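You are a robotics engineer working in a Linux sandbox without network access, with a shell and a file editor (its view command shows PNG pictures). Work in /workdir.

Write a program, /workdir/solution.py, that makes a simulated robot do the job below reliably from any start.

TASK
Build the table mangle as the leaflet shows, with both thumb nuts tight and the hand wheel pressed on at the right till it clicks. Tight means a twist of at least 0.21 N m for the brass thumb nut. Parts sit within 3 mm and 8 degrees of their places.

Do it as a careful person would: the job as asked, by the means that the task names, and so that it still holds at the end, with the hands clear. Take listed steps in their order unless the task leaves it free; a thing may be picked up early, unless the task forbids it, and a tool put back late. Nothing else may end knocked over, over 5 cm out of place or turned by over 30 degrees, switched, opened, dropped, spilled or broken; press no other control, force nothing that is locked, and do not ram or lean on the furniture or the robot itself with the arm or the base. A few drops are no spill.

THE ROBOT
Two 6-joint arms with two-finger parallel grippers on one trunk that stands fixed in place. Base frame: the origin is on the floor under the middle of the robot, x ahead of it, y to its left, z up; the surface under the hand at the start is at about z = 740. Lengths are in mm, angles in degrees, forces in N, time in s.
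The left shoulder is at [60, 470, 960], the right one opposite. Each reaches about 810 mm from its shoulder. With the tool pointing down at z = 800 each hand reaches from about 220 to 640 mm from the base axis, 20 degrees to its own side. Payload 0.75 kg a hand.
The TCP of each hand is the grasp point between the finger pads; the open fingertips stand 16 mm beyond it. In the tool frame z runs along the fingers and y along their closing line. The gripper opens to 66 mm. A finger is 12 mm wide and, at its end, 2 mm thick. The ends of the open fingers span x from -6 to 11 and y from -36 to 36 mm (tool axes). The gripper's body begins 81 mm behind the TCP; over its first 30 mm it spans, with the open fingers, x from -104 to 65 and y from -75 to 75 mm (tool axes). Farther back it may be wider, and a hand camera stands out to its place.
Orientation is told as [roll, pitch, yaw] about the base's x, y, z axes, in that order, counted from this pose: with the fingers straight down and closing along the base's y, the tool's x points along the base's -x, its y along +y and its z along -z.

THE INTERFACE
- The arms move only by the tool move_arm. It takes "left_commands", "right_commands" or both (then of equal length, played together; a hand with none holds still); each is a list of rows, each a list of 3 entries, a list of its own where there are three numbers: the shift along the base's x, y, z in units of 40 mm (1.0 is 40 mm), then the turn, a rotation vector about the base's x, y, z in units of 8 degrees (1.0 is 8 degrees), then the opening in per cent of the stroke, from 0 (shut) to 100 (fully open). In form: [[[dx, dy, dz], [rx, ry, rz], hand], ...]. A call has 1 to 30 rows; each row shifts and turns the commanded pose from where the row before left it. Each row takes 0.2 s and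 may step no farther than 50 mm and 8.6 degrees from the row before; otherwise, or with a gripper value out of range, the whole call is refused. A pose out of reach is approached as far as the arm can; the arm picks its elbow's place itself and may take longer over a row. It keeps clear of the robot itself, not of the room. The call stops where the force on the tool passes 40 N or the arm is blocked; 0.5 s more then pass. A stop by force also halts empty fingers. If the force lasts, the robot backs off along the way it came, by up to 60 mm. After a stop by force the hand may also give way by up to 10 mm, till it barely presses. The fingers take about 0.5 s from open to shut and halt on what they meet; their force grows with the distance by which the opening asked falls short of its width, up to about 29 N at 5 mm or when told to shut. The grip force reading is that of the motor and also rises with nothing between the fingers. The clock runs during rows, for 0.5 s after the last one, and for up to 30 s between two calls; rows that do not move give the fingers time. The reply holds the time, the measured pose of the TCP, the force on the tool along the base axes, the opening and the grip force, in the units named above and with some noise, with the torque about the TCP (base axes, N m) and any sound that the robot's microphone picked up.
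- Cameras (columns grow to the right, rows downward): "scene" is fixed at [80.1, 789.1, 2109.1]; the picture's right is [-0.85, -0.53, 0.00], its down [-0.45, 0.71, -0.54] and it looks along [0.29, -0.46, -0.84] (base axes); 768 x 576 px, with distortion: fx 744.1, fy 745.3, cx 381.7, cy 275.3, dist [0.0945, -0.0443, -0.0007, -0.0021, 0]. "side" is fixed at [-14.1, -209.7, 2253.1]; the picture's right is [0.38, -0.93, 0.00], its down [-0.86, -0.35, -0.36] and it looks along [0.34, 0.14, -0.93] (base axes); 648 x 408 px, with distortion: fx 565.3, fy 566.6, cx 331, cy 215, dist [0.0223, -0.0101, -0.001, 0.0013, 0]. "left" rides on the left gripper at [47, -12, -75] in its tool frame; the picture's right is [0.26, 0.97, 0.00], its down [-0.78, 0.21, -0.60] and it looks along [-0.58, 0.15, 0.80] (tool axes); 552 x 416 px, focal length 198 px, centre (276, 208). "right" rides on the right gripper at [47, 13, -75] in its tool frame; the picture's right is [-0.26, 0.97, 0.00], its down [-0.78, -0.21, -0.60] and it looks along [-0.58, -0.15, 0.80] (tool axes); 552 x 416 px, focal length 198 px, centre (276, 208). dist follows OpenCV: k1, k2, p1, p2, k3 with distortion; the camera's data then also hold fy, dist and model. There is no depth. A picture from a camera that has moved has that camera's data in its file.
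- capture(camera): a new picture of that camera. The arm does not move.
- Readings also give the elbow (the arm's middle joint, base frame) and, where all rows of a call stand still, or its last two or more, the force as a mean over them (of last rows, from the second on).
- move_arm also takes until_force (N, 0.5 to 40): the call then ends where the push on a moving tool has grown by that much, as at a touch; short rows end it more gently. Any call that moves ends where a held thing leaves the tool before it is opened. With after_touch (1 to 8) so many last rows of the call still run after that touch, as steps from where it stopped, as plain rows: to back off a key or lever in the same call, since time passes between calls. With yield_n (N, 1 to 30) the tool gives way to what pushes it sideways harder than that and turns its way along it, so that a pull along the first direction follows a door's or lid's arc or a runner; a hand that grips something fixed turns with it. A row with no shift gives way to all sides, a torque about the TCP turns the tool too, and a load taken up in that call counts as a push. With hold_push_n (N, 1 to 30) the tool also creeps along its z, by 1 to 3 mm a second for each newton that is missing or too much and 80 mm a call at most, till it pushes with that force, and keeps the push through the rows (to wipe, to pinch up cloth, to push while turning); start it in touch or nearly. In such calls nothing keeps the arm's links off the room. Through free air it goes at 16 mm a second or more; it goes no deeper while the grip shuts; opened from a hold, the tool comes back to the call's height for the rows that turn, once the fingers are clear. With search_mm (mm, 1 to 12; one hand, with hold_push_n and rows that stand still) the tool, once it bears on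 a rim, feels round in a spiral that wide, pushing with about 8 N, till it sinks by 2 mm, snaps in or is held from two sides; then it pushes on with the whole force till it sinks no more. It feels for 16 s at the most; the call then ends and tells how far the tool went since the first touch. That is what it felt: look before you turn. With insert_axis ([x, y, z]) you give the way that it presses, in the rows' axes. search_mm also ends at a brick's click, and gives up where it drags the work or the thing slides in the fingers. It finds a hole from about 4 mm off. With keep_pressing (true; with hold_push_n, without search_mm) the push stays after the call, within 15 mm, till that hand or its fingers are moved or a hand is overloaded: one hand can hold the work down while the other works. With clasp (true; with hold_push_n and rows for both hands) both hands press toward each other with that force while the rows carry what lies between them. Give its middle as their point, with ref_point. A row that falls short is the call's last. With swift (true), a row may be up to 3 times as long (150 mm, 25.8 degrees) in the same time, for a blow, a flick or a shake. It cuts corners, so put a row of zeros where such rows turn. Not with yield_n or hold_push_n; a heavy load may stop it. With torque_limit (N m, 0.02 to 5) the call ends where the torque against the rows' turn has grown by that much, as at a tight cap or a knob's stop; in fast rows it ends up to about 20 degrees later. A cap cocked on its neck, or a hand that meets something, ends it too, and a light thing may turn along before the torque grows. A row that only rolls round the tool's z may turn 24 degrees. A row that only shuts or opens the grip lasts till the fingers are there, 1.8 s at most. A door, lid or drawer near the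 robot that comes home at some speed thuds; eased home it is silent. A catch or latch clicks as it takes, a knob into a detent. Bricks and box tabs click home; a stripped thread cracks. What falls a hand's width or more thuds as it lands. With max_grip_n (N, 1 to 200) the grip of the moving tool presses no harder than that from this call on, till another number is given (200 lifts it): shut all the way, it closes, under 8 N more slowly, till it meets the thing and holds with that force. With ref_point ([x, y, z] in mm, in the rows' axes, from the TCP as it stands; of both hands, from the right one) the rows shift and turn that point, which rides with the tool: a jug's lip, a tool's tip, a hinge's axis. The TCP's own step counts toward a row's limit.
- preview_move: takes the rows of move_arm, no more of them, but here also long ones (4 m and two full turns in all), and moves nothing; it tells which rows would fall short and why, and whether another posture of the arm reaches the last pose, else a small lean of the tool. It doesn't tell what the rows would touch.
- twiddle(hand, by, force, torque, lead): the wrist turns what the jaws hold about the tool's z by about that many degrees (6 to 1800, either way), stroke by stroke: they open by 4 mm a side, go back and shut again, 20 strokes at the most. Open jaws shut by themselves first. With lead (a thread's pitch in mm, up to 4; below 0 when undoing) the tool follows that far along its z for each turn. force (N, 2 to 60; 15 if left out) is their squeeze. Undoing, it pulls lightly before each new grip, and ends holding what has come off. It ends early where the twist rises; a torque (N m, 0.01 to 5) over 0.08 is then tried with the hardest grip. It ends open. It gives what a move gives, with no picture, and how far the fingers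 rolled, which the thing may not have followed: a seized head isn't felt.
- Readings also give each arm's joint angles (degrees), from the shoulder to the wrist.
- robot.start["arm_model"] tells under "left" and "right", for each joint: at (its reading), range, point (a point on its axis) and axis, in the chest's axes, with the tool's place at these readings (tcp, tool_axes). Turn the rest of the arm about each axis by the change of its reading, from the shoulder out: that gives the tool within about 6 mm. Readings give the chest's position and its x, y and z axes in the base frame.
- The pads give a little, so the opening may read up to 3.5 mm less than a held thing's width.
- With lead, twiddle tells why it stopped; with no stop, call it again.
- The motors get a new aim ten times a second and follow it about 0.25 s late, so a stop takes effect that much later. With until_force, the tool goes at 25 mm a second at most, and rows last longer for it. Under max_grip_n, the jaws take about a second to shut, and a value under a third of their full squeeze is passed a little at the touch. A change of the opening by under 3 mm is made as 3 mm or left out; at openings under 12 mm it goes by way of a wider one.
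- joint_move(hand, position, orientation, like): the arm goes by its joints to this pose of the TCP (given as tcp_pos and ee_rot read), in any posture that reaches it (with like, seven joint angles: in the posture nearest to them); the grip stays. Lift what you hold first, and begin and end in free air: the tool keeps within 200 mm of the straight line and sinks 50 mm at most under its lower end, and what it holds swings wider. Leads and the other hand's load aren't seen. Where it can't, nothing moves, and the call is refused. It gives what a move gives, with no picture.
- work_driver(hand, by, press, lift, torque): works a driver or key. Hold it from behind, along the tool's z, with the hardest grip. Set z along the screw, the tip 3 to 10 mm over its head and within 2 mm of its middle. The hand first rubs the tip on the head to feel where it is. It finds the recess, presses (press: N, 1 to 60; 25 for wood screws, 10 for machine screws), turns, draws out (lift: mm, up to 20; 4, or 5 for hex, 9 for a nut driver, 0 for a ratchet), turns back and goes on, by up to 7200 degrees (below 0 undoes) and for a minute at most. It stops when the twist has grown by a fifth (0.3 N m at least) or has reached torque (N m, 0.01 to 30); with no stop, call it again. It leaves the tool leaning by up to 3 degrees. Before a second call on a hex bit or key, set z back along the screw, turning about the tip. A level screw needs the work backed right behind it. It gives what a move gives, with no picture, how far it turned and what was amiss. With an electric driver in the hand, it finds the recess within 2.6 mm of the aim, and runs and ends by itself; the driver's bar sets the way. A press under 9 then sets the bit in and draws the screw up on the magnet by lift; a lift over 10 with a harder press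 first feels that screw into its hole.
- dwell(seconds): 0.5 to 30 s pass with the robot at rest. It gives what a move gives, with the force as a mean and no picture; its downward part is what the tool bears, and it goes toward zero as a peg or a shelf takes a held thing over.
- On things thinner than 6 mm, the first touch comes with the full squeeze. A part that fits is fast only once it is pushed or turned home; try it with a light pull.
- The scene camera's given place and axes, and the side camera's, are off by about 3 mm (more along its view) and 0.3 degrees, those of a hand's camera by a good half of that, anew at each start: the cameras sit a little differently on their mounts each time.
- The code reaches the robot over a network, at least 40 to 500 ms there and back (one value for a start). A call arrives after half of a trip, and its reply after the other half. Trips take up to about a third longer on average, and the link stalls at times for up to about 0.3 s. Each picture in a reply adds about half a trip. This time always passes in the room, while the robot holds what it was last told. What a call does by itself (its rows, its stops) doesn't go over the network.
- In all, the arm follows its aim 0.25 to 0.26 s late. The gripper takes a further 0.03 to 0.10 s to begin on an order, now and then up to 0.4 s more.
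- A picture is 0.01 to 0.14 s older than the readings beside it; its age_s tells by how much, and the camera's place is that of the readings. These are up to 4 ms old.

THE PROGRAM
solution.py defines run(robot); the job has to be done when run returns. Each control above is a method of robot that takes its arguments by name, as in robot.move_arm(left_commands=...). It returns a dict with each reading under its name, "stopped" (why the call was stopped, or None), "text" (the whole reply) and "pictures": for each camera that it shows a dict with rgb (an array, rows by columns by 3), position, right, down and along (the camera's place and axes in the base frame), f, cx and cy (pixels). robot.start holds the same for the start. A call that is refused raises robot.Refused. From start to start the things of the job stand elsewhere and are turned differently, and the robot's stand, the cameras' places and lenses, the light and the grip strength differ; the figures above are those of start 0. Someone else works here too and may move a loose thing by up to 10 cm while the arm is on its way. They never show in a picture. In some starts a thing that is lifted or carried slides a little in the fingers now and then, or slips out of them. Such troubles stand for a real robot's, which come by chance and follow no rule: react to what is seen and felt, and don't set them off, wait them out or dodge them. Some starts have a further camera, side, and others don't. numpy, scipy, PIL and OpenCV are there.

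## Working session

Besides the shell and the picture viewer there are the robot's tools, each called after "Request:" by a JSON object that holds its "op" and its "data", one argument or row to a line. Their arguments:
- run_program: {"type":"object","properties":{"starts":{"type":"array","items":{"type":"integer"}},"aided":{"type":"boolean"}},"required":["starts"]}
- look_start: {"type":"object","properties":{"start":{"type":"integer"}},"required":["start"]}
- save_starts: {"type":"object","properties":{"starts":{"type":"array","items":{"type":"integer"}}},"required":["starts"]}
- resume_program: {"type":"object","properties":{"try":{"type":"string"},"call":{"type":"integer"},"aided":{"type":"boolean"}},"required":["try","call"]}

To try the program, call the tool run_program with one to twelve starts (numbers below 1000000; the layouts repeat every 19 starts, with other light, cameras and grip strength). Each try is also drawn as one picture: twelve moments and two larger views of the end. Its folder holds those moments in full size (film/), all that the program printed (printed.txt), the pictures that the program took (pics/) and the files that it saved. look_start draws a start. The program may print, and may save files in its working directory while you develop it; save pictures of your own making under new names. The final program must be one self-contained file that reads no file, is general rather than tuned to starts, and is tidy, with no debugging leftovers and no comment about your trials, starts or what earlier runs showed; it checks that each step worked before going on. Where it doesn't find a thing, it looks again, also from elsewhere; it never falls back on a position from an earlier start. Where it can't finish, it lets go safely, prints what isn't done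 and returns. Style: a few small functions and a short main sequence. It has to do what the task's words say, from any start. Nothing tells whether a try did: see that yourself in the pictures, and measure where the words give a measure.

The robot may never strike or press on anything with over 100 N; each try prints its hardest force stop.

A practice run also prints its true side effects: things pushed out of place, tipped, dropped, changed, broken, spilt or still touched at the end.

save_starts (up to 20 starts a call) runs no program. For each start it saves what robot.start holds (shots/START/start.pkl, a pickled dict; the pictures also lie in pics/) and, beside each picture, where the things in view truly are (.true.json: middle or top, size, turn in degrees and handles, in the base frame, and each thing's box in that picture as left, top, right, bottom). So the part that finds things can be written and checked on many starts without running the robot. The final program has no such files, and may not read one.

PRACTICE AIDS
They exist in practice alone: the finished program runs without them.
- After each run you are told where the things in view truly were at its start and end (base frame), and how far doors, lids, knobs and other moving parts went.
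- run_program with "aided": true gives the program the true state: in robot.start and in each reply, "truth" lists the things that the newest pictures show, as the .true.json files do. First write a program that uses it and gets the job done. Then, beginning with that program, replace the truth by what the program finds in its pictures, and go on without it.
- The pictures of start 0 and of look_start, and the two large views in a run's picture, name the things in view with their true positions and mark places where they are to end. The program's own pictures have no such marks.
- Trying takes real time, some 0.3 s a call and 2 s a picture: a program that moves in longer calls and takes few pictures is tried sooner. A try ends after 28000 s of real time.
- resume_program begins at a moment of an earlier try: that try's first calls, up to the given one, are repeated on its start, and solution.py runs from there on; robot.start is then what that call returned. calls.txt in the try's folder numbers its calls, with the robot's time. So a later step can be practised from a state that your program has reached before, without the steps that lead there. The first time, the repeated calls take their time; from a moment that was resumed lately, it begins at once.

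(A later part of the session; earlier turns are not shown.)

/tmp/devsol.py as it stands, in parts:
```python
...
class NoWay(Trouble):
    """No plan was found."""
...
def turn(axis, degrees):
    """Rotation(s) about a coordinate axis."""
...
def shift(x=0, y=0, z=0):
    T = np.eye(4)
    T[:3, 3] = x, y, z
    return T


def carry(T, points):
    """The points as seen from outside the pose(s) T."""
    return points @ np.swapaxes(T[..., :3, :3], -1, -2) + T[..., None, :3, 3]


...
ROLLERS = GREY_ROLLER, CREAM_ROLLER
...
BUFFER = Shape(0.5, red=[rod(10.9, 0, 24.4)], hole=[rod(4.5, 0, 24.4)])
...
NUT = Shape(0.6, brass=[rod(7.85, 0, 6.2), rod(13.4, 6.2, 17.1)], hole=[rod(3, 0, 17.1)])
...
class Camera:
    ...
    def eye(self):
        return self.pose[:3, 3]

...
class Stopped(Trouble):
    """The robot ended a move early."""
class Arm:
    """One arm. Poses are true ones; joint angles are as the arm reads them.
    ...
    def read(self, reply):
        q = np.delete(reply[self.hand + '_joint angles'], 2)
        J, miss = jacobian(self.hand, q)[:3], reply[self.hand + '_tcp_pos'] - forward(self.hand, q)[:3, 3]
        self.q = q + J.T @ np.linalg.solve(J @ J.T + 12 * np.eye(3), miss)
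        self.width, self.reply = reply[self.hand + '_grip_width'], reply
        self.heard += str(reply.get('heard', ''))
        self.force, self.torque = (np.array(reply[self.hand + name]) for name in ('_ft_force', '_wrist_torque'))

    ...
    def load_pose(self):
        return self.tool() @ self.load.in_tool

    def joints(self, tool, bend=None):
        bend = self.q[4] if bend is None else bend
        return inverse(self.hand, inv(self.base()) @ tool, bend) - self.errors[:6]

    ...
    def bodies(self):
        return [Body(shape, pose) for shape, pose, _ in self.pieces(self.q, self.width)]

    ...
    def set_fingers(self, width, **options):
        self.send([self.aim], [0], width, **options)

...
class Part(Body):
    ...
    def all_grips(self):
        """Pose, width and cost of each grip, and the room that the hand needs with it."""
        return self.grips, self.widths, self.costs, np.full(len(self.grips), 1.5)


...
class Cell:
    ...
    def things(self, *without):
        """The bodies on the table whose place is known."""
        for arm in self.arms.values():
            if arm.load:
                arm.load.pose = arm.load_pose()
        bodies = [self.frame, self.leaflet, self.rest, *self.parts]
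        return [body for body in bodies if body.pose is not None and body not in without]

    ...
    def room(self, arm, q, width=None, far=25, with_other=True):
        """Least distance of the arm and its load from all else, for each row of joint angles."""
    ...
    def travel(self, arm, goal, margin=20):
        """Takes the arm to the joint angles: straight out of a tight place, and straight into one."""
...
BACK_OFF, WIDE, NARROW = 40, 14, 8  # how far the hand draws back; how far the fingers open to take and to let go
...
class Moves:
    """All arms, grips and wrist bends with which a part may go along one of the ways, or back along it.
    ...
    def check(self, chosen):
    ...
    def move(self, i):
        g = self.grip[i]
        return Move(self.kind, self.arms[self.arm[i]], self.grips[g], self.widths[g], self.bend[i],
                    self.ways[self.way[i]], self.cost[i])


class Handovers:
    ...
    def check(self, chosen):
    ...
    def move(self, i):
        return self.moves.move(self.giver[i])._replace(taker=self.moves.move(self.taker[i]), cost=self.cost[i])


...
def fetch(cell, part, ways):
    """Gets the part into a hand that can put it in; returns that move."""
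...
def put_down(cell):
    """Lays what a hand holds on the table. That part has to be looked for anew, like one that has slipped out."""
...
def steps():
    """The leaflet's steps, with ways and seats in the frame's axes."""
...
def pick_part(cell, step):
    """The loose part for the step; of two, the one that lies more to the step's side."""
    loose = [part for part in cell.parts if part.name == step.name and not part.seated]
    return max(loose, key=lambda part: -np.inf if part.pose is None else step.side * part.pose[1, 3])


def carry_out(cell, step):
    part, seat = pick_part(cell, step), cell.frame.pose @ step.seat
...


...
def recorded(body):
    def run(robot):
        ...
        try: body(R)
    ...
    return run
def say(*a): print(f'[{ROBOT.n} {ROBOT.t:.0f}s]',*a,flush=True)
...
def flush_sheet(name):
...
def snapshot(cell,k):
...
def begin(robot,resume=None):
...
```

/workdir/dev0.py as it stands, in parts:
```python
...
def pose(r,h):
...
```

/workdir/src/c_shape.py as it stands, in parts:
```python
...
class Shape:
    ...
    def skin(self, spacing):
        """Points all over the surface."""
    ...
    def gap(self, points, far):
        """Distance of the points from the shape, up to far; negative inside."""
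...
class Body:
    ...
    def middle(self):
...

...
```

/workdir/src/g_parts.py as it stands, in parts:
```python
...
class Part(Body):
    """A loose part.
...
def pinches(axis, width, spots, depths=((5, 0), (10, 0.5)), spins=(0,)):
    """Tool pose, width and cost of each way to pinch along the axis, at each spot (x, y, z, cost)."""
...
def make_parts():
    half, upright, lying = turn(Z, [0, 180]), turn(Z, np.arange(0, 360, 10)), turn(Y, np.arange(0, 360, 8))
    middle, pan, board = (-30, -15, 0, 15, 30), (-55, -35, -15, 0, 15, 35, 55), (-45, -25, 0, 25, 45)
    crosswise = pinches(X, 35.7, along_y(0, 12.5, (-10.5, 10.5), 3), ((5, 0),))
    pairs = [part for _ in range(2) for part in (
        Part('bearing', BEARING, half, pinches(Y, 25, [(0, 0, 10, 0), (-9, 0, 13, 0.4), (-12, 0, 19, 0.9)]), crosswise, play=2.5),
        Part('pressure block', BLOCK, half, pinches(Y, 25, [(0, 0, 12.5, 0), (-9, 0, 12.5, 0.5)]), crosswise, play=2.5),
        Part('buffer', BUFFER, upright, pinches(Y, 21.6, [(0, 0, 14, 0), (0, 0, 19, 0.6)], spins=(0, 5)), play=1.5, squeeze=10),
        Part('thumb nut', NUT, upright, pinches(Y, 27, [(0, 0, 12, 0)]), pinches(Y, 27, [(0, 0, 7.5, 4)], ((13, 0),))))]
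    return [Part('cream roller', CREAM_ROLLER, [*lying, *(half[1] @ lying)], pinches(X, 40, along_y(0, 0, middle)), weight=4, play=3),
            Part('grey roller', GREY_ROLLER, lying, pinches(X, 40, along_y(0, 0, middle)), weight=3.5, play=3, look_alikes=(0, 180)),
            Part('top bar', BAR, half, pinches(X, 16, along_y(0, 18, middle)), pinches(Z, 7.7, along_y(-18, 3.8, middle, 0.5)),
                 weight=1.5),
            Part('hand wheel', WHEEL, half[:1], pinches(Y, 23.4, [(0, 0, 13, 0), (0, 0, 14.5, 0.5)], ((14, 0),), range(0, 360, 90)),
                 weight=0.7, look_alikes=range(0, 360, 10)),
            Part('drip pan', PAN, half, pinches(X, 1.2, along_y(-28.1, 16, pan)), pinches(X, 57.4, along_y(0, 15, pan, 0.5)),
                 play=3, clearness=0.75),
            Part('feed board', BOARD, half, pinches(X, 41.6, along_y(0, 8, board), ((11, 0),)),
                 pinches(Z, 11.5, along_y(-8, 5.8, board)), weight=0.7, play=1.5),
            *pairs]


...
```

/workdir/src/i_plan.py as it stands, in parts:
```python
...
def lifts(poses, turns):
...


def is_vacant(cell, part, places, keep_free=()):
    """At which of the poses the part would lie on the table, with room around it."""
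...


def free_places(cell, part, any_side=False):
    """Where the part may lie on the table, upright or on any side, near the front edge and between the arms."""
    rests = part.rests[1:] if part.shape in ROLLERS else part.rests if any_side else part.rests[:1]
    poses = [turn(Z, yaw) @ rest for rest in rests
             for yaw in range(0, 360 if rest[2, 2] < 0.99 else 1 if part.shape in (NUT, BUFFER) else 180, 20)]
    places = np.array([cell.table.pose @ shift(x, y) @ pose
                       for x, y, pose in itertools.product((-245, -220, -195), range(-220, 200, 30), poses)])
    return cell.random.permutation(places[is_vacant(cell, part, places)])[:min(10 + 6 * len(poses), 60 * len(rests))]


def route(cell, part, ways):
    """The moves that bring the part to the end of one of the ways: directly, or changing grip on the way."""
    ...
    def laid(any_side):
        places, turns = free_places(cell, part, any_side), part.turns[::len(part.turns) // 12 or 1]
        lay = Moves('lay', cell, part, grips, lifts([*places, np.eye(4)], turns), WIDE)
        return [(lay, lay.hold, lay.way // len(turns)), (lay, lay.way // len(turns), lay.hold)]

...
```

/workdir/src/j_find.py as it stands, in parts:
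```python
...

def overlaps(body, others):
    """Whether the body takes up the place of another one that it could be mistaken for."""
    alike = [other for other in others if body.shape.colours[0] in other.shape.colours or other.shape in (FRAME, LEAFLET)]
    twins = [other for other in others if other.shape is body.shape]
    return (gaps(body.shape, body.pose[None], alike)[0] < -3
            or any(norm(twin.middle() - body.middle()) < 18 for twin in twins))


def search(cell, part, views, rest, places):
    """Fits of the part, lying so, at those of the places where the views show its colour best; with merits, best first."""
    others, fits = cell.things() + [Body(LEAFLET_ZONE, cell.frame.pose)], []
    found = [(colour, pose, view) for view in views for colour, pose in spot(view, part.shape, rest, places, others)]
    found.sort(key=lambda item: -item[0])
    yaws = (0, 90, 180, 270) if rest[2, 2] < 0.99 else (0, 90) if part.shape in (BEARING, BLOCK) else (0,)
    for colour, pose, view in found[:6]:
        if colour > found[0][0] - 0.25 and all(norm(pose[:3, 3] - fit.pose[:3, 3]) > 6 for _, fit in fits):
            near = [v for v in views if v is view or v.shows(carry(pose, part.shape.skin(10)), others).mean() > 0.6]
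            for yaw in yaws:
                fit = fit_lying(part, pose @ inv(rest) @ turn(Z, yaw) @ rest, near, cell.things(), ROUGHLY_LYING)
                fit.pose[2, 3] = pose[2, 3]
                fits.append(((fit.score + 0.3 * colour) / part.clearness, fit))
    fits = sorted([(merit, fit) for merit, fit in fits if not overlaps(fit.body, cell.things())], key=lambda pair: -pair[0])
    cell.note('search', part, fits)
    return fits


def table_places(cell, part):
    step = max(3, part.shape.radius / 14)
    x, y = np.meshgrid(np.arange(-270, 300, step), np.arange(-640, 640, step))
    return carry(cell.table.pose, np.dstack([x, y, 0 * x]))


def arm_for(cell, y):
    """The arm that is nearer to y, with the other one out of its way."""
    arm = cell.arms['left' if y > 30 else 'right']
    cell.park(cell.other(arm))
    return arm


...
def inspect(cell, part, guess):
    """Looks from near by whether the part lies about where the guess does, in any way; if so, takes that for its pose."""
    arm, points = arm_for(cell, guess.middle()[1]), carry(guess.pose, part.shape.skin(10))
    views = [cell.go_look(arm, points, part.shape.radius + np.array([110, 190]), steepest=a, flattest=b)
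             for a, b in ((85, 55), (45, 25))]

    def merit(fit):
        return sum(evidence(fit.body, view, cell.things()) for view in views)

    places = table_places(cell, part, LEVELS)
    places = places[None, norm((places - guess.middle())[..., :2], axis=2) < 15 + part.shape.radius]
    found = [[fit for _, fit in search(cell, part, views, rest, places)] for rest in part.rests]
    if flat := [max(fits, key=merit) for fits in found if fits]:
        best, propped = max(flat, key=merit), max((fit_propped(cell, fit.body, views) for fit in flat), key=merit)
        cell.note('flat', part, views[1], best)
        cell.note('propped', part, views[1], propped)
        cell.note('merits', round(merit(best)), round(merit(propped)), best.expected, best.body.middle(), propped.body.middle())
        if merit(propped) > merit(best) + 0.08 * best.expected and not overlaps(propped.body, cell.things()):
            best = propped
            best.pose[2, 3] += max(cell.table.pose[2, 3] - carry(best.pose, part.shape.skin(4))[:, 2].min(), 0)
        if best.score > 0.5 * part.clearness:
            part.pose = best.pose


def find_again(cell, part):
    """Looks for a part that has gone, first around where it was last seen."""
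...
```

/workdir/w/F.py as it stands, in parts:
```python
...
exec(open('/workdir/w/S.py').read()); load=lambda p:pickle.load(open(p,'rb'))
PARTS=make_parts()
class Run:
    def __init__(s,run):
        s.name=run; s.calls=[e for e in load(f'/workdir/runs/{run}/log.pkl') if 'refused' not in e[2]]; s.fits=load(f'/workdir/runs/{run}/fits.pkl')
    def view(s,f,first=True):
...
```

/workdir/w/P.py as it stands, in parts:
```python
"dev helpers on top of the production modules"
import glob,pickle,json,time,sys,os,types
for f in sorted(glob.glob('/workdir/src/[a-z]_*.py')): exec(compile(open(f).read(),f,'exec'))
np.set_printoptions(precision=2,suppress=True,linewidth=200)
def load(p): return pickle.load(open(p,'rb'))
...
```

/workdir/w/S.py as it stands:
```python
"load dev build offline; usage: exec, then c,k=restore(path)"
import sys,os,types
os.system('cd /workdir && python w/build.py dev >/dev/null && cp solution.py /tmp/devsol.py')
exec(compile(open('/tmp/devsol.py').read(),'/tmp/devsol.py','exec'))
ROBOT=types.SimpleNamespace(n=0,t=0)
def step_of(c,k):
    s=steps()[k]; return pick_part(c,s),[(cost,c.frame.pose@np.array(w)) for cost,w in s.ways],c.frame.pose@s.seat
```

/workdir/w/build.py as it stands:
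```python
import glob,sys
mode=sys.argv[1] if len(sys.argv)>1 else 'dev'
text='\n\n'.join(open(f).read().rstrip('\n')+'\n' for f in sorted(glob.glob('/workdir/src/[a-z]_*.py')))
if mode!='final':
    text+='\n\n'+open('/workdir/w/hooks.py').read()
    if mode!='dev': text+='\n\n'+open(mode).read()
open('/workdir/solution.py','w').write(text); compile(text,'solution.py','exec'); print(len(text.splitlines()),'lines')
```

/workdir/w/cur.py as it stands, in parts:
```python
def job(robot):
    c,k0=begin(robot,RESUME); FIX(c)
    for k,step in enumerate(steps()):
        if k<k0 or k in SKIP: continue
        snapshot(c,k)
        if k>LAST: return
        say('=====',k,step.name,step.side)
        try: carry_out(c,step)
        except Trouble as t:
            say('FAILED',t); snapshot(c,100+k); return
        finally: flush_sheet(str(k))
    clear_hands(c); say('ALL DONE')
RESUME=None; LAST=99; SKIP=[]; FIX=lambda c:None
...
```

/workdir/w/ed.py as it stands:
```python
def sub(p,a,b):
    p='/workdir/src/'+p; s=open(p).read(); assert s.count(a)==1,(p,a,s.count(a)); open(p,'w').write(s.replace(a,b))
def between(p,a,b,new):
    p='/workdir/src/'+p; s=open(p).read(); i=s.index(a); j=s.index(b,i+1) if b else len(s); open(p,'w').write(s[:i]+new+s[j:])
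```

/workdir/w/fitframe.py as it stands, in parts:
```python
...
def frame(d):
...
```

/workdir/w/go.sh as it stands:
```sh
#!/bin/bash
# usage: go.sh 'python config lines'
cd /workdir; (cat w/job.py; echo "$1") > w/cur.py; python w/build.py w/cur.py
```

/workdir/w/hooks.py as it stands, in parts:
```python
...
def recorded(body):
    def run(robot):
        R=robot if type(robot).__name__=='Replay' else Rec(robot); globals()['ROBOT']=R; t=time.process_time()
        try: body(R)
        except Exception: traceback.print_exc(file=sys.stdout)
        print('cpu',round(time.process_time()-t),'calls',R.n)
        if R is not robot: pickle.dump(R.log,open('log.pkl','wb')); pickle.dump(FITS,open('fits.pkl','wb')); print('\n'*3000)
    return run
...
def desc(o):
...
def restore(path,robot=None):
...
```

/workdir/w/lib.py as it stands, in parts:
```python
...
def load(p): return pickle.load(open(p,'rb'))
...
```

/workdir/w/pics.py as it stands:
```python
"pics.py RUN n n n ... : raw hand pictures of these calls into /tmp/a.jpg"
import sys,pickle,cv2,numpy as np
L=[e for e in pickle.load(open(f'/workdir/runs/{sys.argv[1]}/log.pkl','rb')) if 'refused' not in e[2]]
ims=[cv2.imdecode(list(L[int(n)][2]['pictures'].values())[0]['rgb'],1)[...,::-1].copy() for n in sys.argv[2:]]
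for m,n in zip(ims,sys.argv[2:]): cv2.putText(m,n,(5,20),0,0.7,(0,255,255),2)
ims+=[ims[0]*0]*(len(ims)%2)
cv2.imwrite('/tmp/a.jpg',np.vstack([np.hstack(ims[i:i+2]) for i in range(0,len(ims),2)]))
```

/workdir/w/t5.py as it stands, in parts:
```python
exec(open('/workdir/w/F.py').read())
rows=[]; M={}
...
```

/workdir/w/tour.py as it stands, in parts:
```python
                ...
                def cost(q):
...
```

```bash
cd /workdir; cat > /tmp/e1.py <<'EOF'
exec(open('/workdir/w/ed.py').read())
t=open('/workdir/src/j_find.py').read()
a,b=t.index('def overlaps('),t.index('def search(')
t=t[:a]+'''def depths(points, bodies):
    """How deep each point lies within the bodies."""
    return -np.min([body.shape.gap(carry(inv(body.pose), points), 0) for body in bodies], axis=0)


def overlaps(body, others):
    """Whether the body takes up the place of others; a large one may lie partly on top of them."""
    deep, twins = depths(carry(body.pose, body.shape.skin(5)), others), [o for o in others if o.shape is body.shape]
    return (((deep > 0).mean() > 0.25 if body.shape.radius > 40 else deep.max() > 3)
            or any(norm(twin.middle() - body.middle()) < 18 for twin in twins))


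'''+t[b:]
open('/workdir/src/j_find.py','w').write(t)
sub('j_find.py','''def table_places(cell, part):
    step = max(3, part.shape.radius / 14)
    x, y = np.meshgrid(np.arange(-270, 300, step), np.arange(-640, 640, step))
    return carry(cell.table.pose, np.dstack([x, y, 0 * x]))
''','''def table_places(cell, part):
    step = max(3, part.shape.radius / 14)
    x, y = np.meshgrid(np.arange(-310, 300, step), np.arange(-640, 640, step))
    return carry(cell.table.pose, np.dstack([x, y, 0 * x]))


def landing_places(cell, part):
    """Places on the table, and on the flat things that lie on it."""
    places = table_places(cell, part)
    covered = depths(places.reshape(-1, 3) + [0, 0, 6], cell.things()).reshape(places.shape[:2]) > 0
    return places + np.multiply.outer(covered, [0, 0, 11])
''')
sub('j_find.py',"    places = table_places(cell, part, LEVELS)","    places = landing_places(cell, part)")
sub('j_find.py',"table_places(cell, part, LEVELS)","landing_places(cell, part)")
EOF
python /tmp/e1.py; grep -n "^def gaps" -A14 src/c_shape.py; cat > w/drop.py <<'EOF'
import random as _r
DROP={'at':None}
_swing=Arm.swing
def swing2(arm,q):
    if arm.load and DROP['at'] is not None:
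        DROP['at']-=1
        if DROP['at']<0:
            DROP['at']=None
            _swing(arm,arm.q+(q-arm.q)*_r.uniform(0.15,0.9)) if q[4]*arm.q[4]>0 else None
            say('DROP',arm.load.name,arm.load_pose()[:3,3]); arm.set_fingers(66); arm.set_fingers(66); raise Stopped('dropped')
    _swing(arm,q)
Arm.swing=swing2
_inspect=inspect
def inspect(cell,part,guess):
    _inspect(cell,part,guess)
    T=[t for t in ROBOT.truth or [] if part.name in t['name']]
    say('INSPECTED',part.name,None if part.pose is None else (part.middle(),round(float(np.degrees(np.arccos(np.clip(part.pose[2,2],-1,1)))))),[t.get('centre') for t in T])
def job(robot):
    c,k0=begin(robot,RESUME); broken=False; _r.seed(int(abs(c.frame.pose[0,3])*1e4)+SEED)
    for k,step in enumerate(steps()):
        if k<k0 or k in SKIP: continue
        snapshot(c,k); say('=====',k,step.name,step.side)
        part=pick_part(c,step); ways=[(cost,c.frame.pose@np.array(w)) for cost,w in step.ways]
        DROP['at']=None if part.shape in ROLLERS else _r.choice([0,0,1])
        try:
            if not broken: carry_out(c,step)
            elif part.shape not in ROLLERS:
                for n in range(5):
                    try:
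                        put_down(c); m=fetch(c,part,ways)
                        if DROP['at'] is not None: c.travel(m.arm,m.arm.joints(m.way[0]@m.grip,m.bend))
                        DROP['at']=None; say('RECOVERED'); put_down(c); find_again(c,part); break
                    except Trouble as t: print(t)
                else: say('FAILED')
                part.name+='_'
        except Trouble as t:
            say('FAILED',t); snapshot(c,100+k); broken=True; part.name+='_'
        finally: flush_sheet(str(k))
        if broken:
            for a in c.arms.values():
                if a.load: a.set_fingers(66); a.load.pose=None; a.load=None
            for p in c.parts:
                if p.pose is None: p.pose=shift(2000,0,0)
    say('ALL DONE' if not broken else 'END')
run=recorded(job); SEED=0
EOF
w/go.sh "$(cat w/drop.py)
RESUME='/workdir/runs/052_start72/snap_100.pkl'"; python - <<'EOF'
import pickle; S=pickle.load(open('/workdir/runs/052_start72/snap_100.pkl','rb')); print(S['k'],S['n'])
S['k']=0; pickle.dump(S,open('/workdir/runs/052_start72/snap_100.pkl','wb'))
EOF
```

```text
110:def gaps(shape, poses, bodies, spacing=5, far=20):
111-    """Least distance, up to far, between the shape at each of the poses and the bodies."""
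112-    least = np.full(len(poses), float(far))
113-    for body in bodies:
114-        T = inv(body.pose) @ poses
115-        corners = carry(T, shape.corners)
116-        near = np.flatnonzero(((corners.max(1) > body.shape.corners[0] - far)
117-                               & (corners.min(1) < body.shape.corners[-1] + far)).all(1))
118-        if len(near):
119-            points = carry(T[near], shape.skin(spacing)).reshape(-1, 3)
120-            least[near] = np.minimum(least[near], body.shape.gap(points, far).reshape(len(near), -1).min(1))
121-    return least
2240 lines
100 182
```

Request:
{"op": "resume_program", "data": {
  "try": "052_start72",
  "call": 182,
  "aided": true
}}

```text
start 72: the program ran to its end; ended at 3018 s after 1342 calls; force stops 0; side effects: mangle board is still touched; picture: runs/053_start72/film.png
truly, at the start (base frame, mm): drip pan middle [441.0, -281.0, 752.0], turned -91.0 degrees; wooden bearing middle [436.0, 258.0, 753.0], turned -52.0 degrees; pressure block middle [427.0, 69.0, 754.0], turned -103.0 degrees; rubber buffer middle [459.0, -102.0, 752.0], turned -95.0 degrees; wooden bearing middle [525.0, 191.0, 753.0], turned -79.0 degrees; pressure block middle [521.0, 107.0, 754.0], turned -63.0 degrees; rubber buffer middle [412.0, -63.0, 752.0], turned -97.0 degrees; grey roller middle [740.0, 360.0, 768.0], turned 150.0 degrees; cream roller middle [673.0, 414.0, 768.0], turned -30.0 degrees; top bar middle [535.0, 432.0, 753.0], turned -94.0 degrees; feed board middle [425.0, 422.0, 746.0], turned -86.0 degrees; brass thumb nut middle [574.0, -213.0, 748.0], turned -80.0 degrees; brass thumb nut middle [509.0, -148.0, 748.0], turned -73.0 degrees; hand wheel middle [700.0, -268.0, 757.0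], turned -126.0 degrees
truly, at the end (base frame, mm): drip pan middle [639.0, 101.0, 764.0], turned -90.0 degrees; wooden bearing middle [640.0, 196.0, 803.0], turned -90.0 degrees; pressure block middle [640.0, 5.0, 876.0], turned -90.0 degrees; rubber buffer middle [600.0, -57.0, 750.0], turned -75.0 degrees; wooden bearing middle [640.0, 5.0, 803.0], turned 90.0 degrees; pressure block middle [814.0, -95.0, 755.0], turned -10.0 degrees; rubber buffer middle [389.0, 231.0, 752.0], turned 139.0 degrees; grey roller middle [640.0, 85.0, 810.0], turned 0.0 degrees; cream roller middle [639.0, 100.0, 850.0], turned 0.0 degrees; top bar middle [419.0, 59.0, 753.0], turned -90.0 degrees; feed board middle [437.0, 16.0, 1050.0], turned -70.0 degrees; brass thumb nut middle [398.0, -86.0, 748.0], turned -80.0 degrees; brass thumb nut middle [451.0, 274.0, 748.0], turned 12.0 degrees; hand wheel middle [700.0, -268.0, 757.0], turned -126.0 degrees
```

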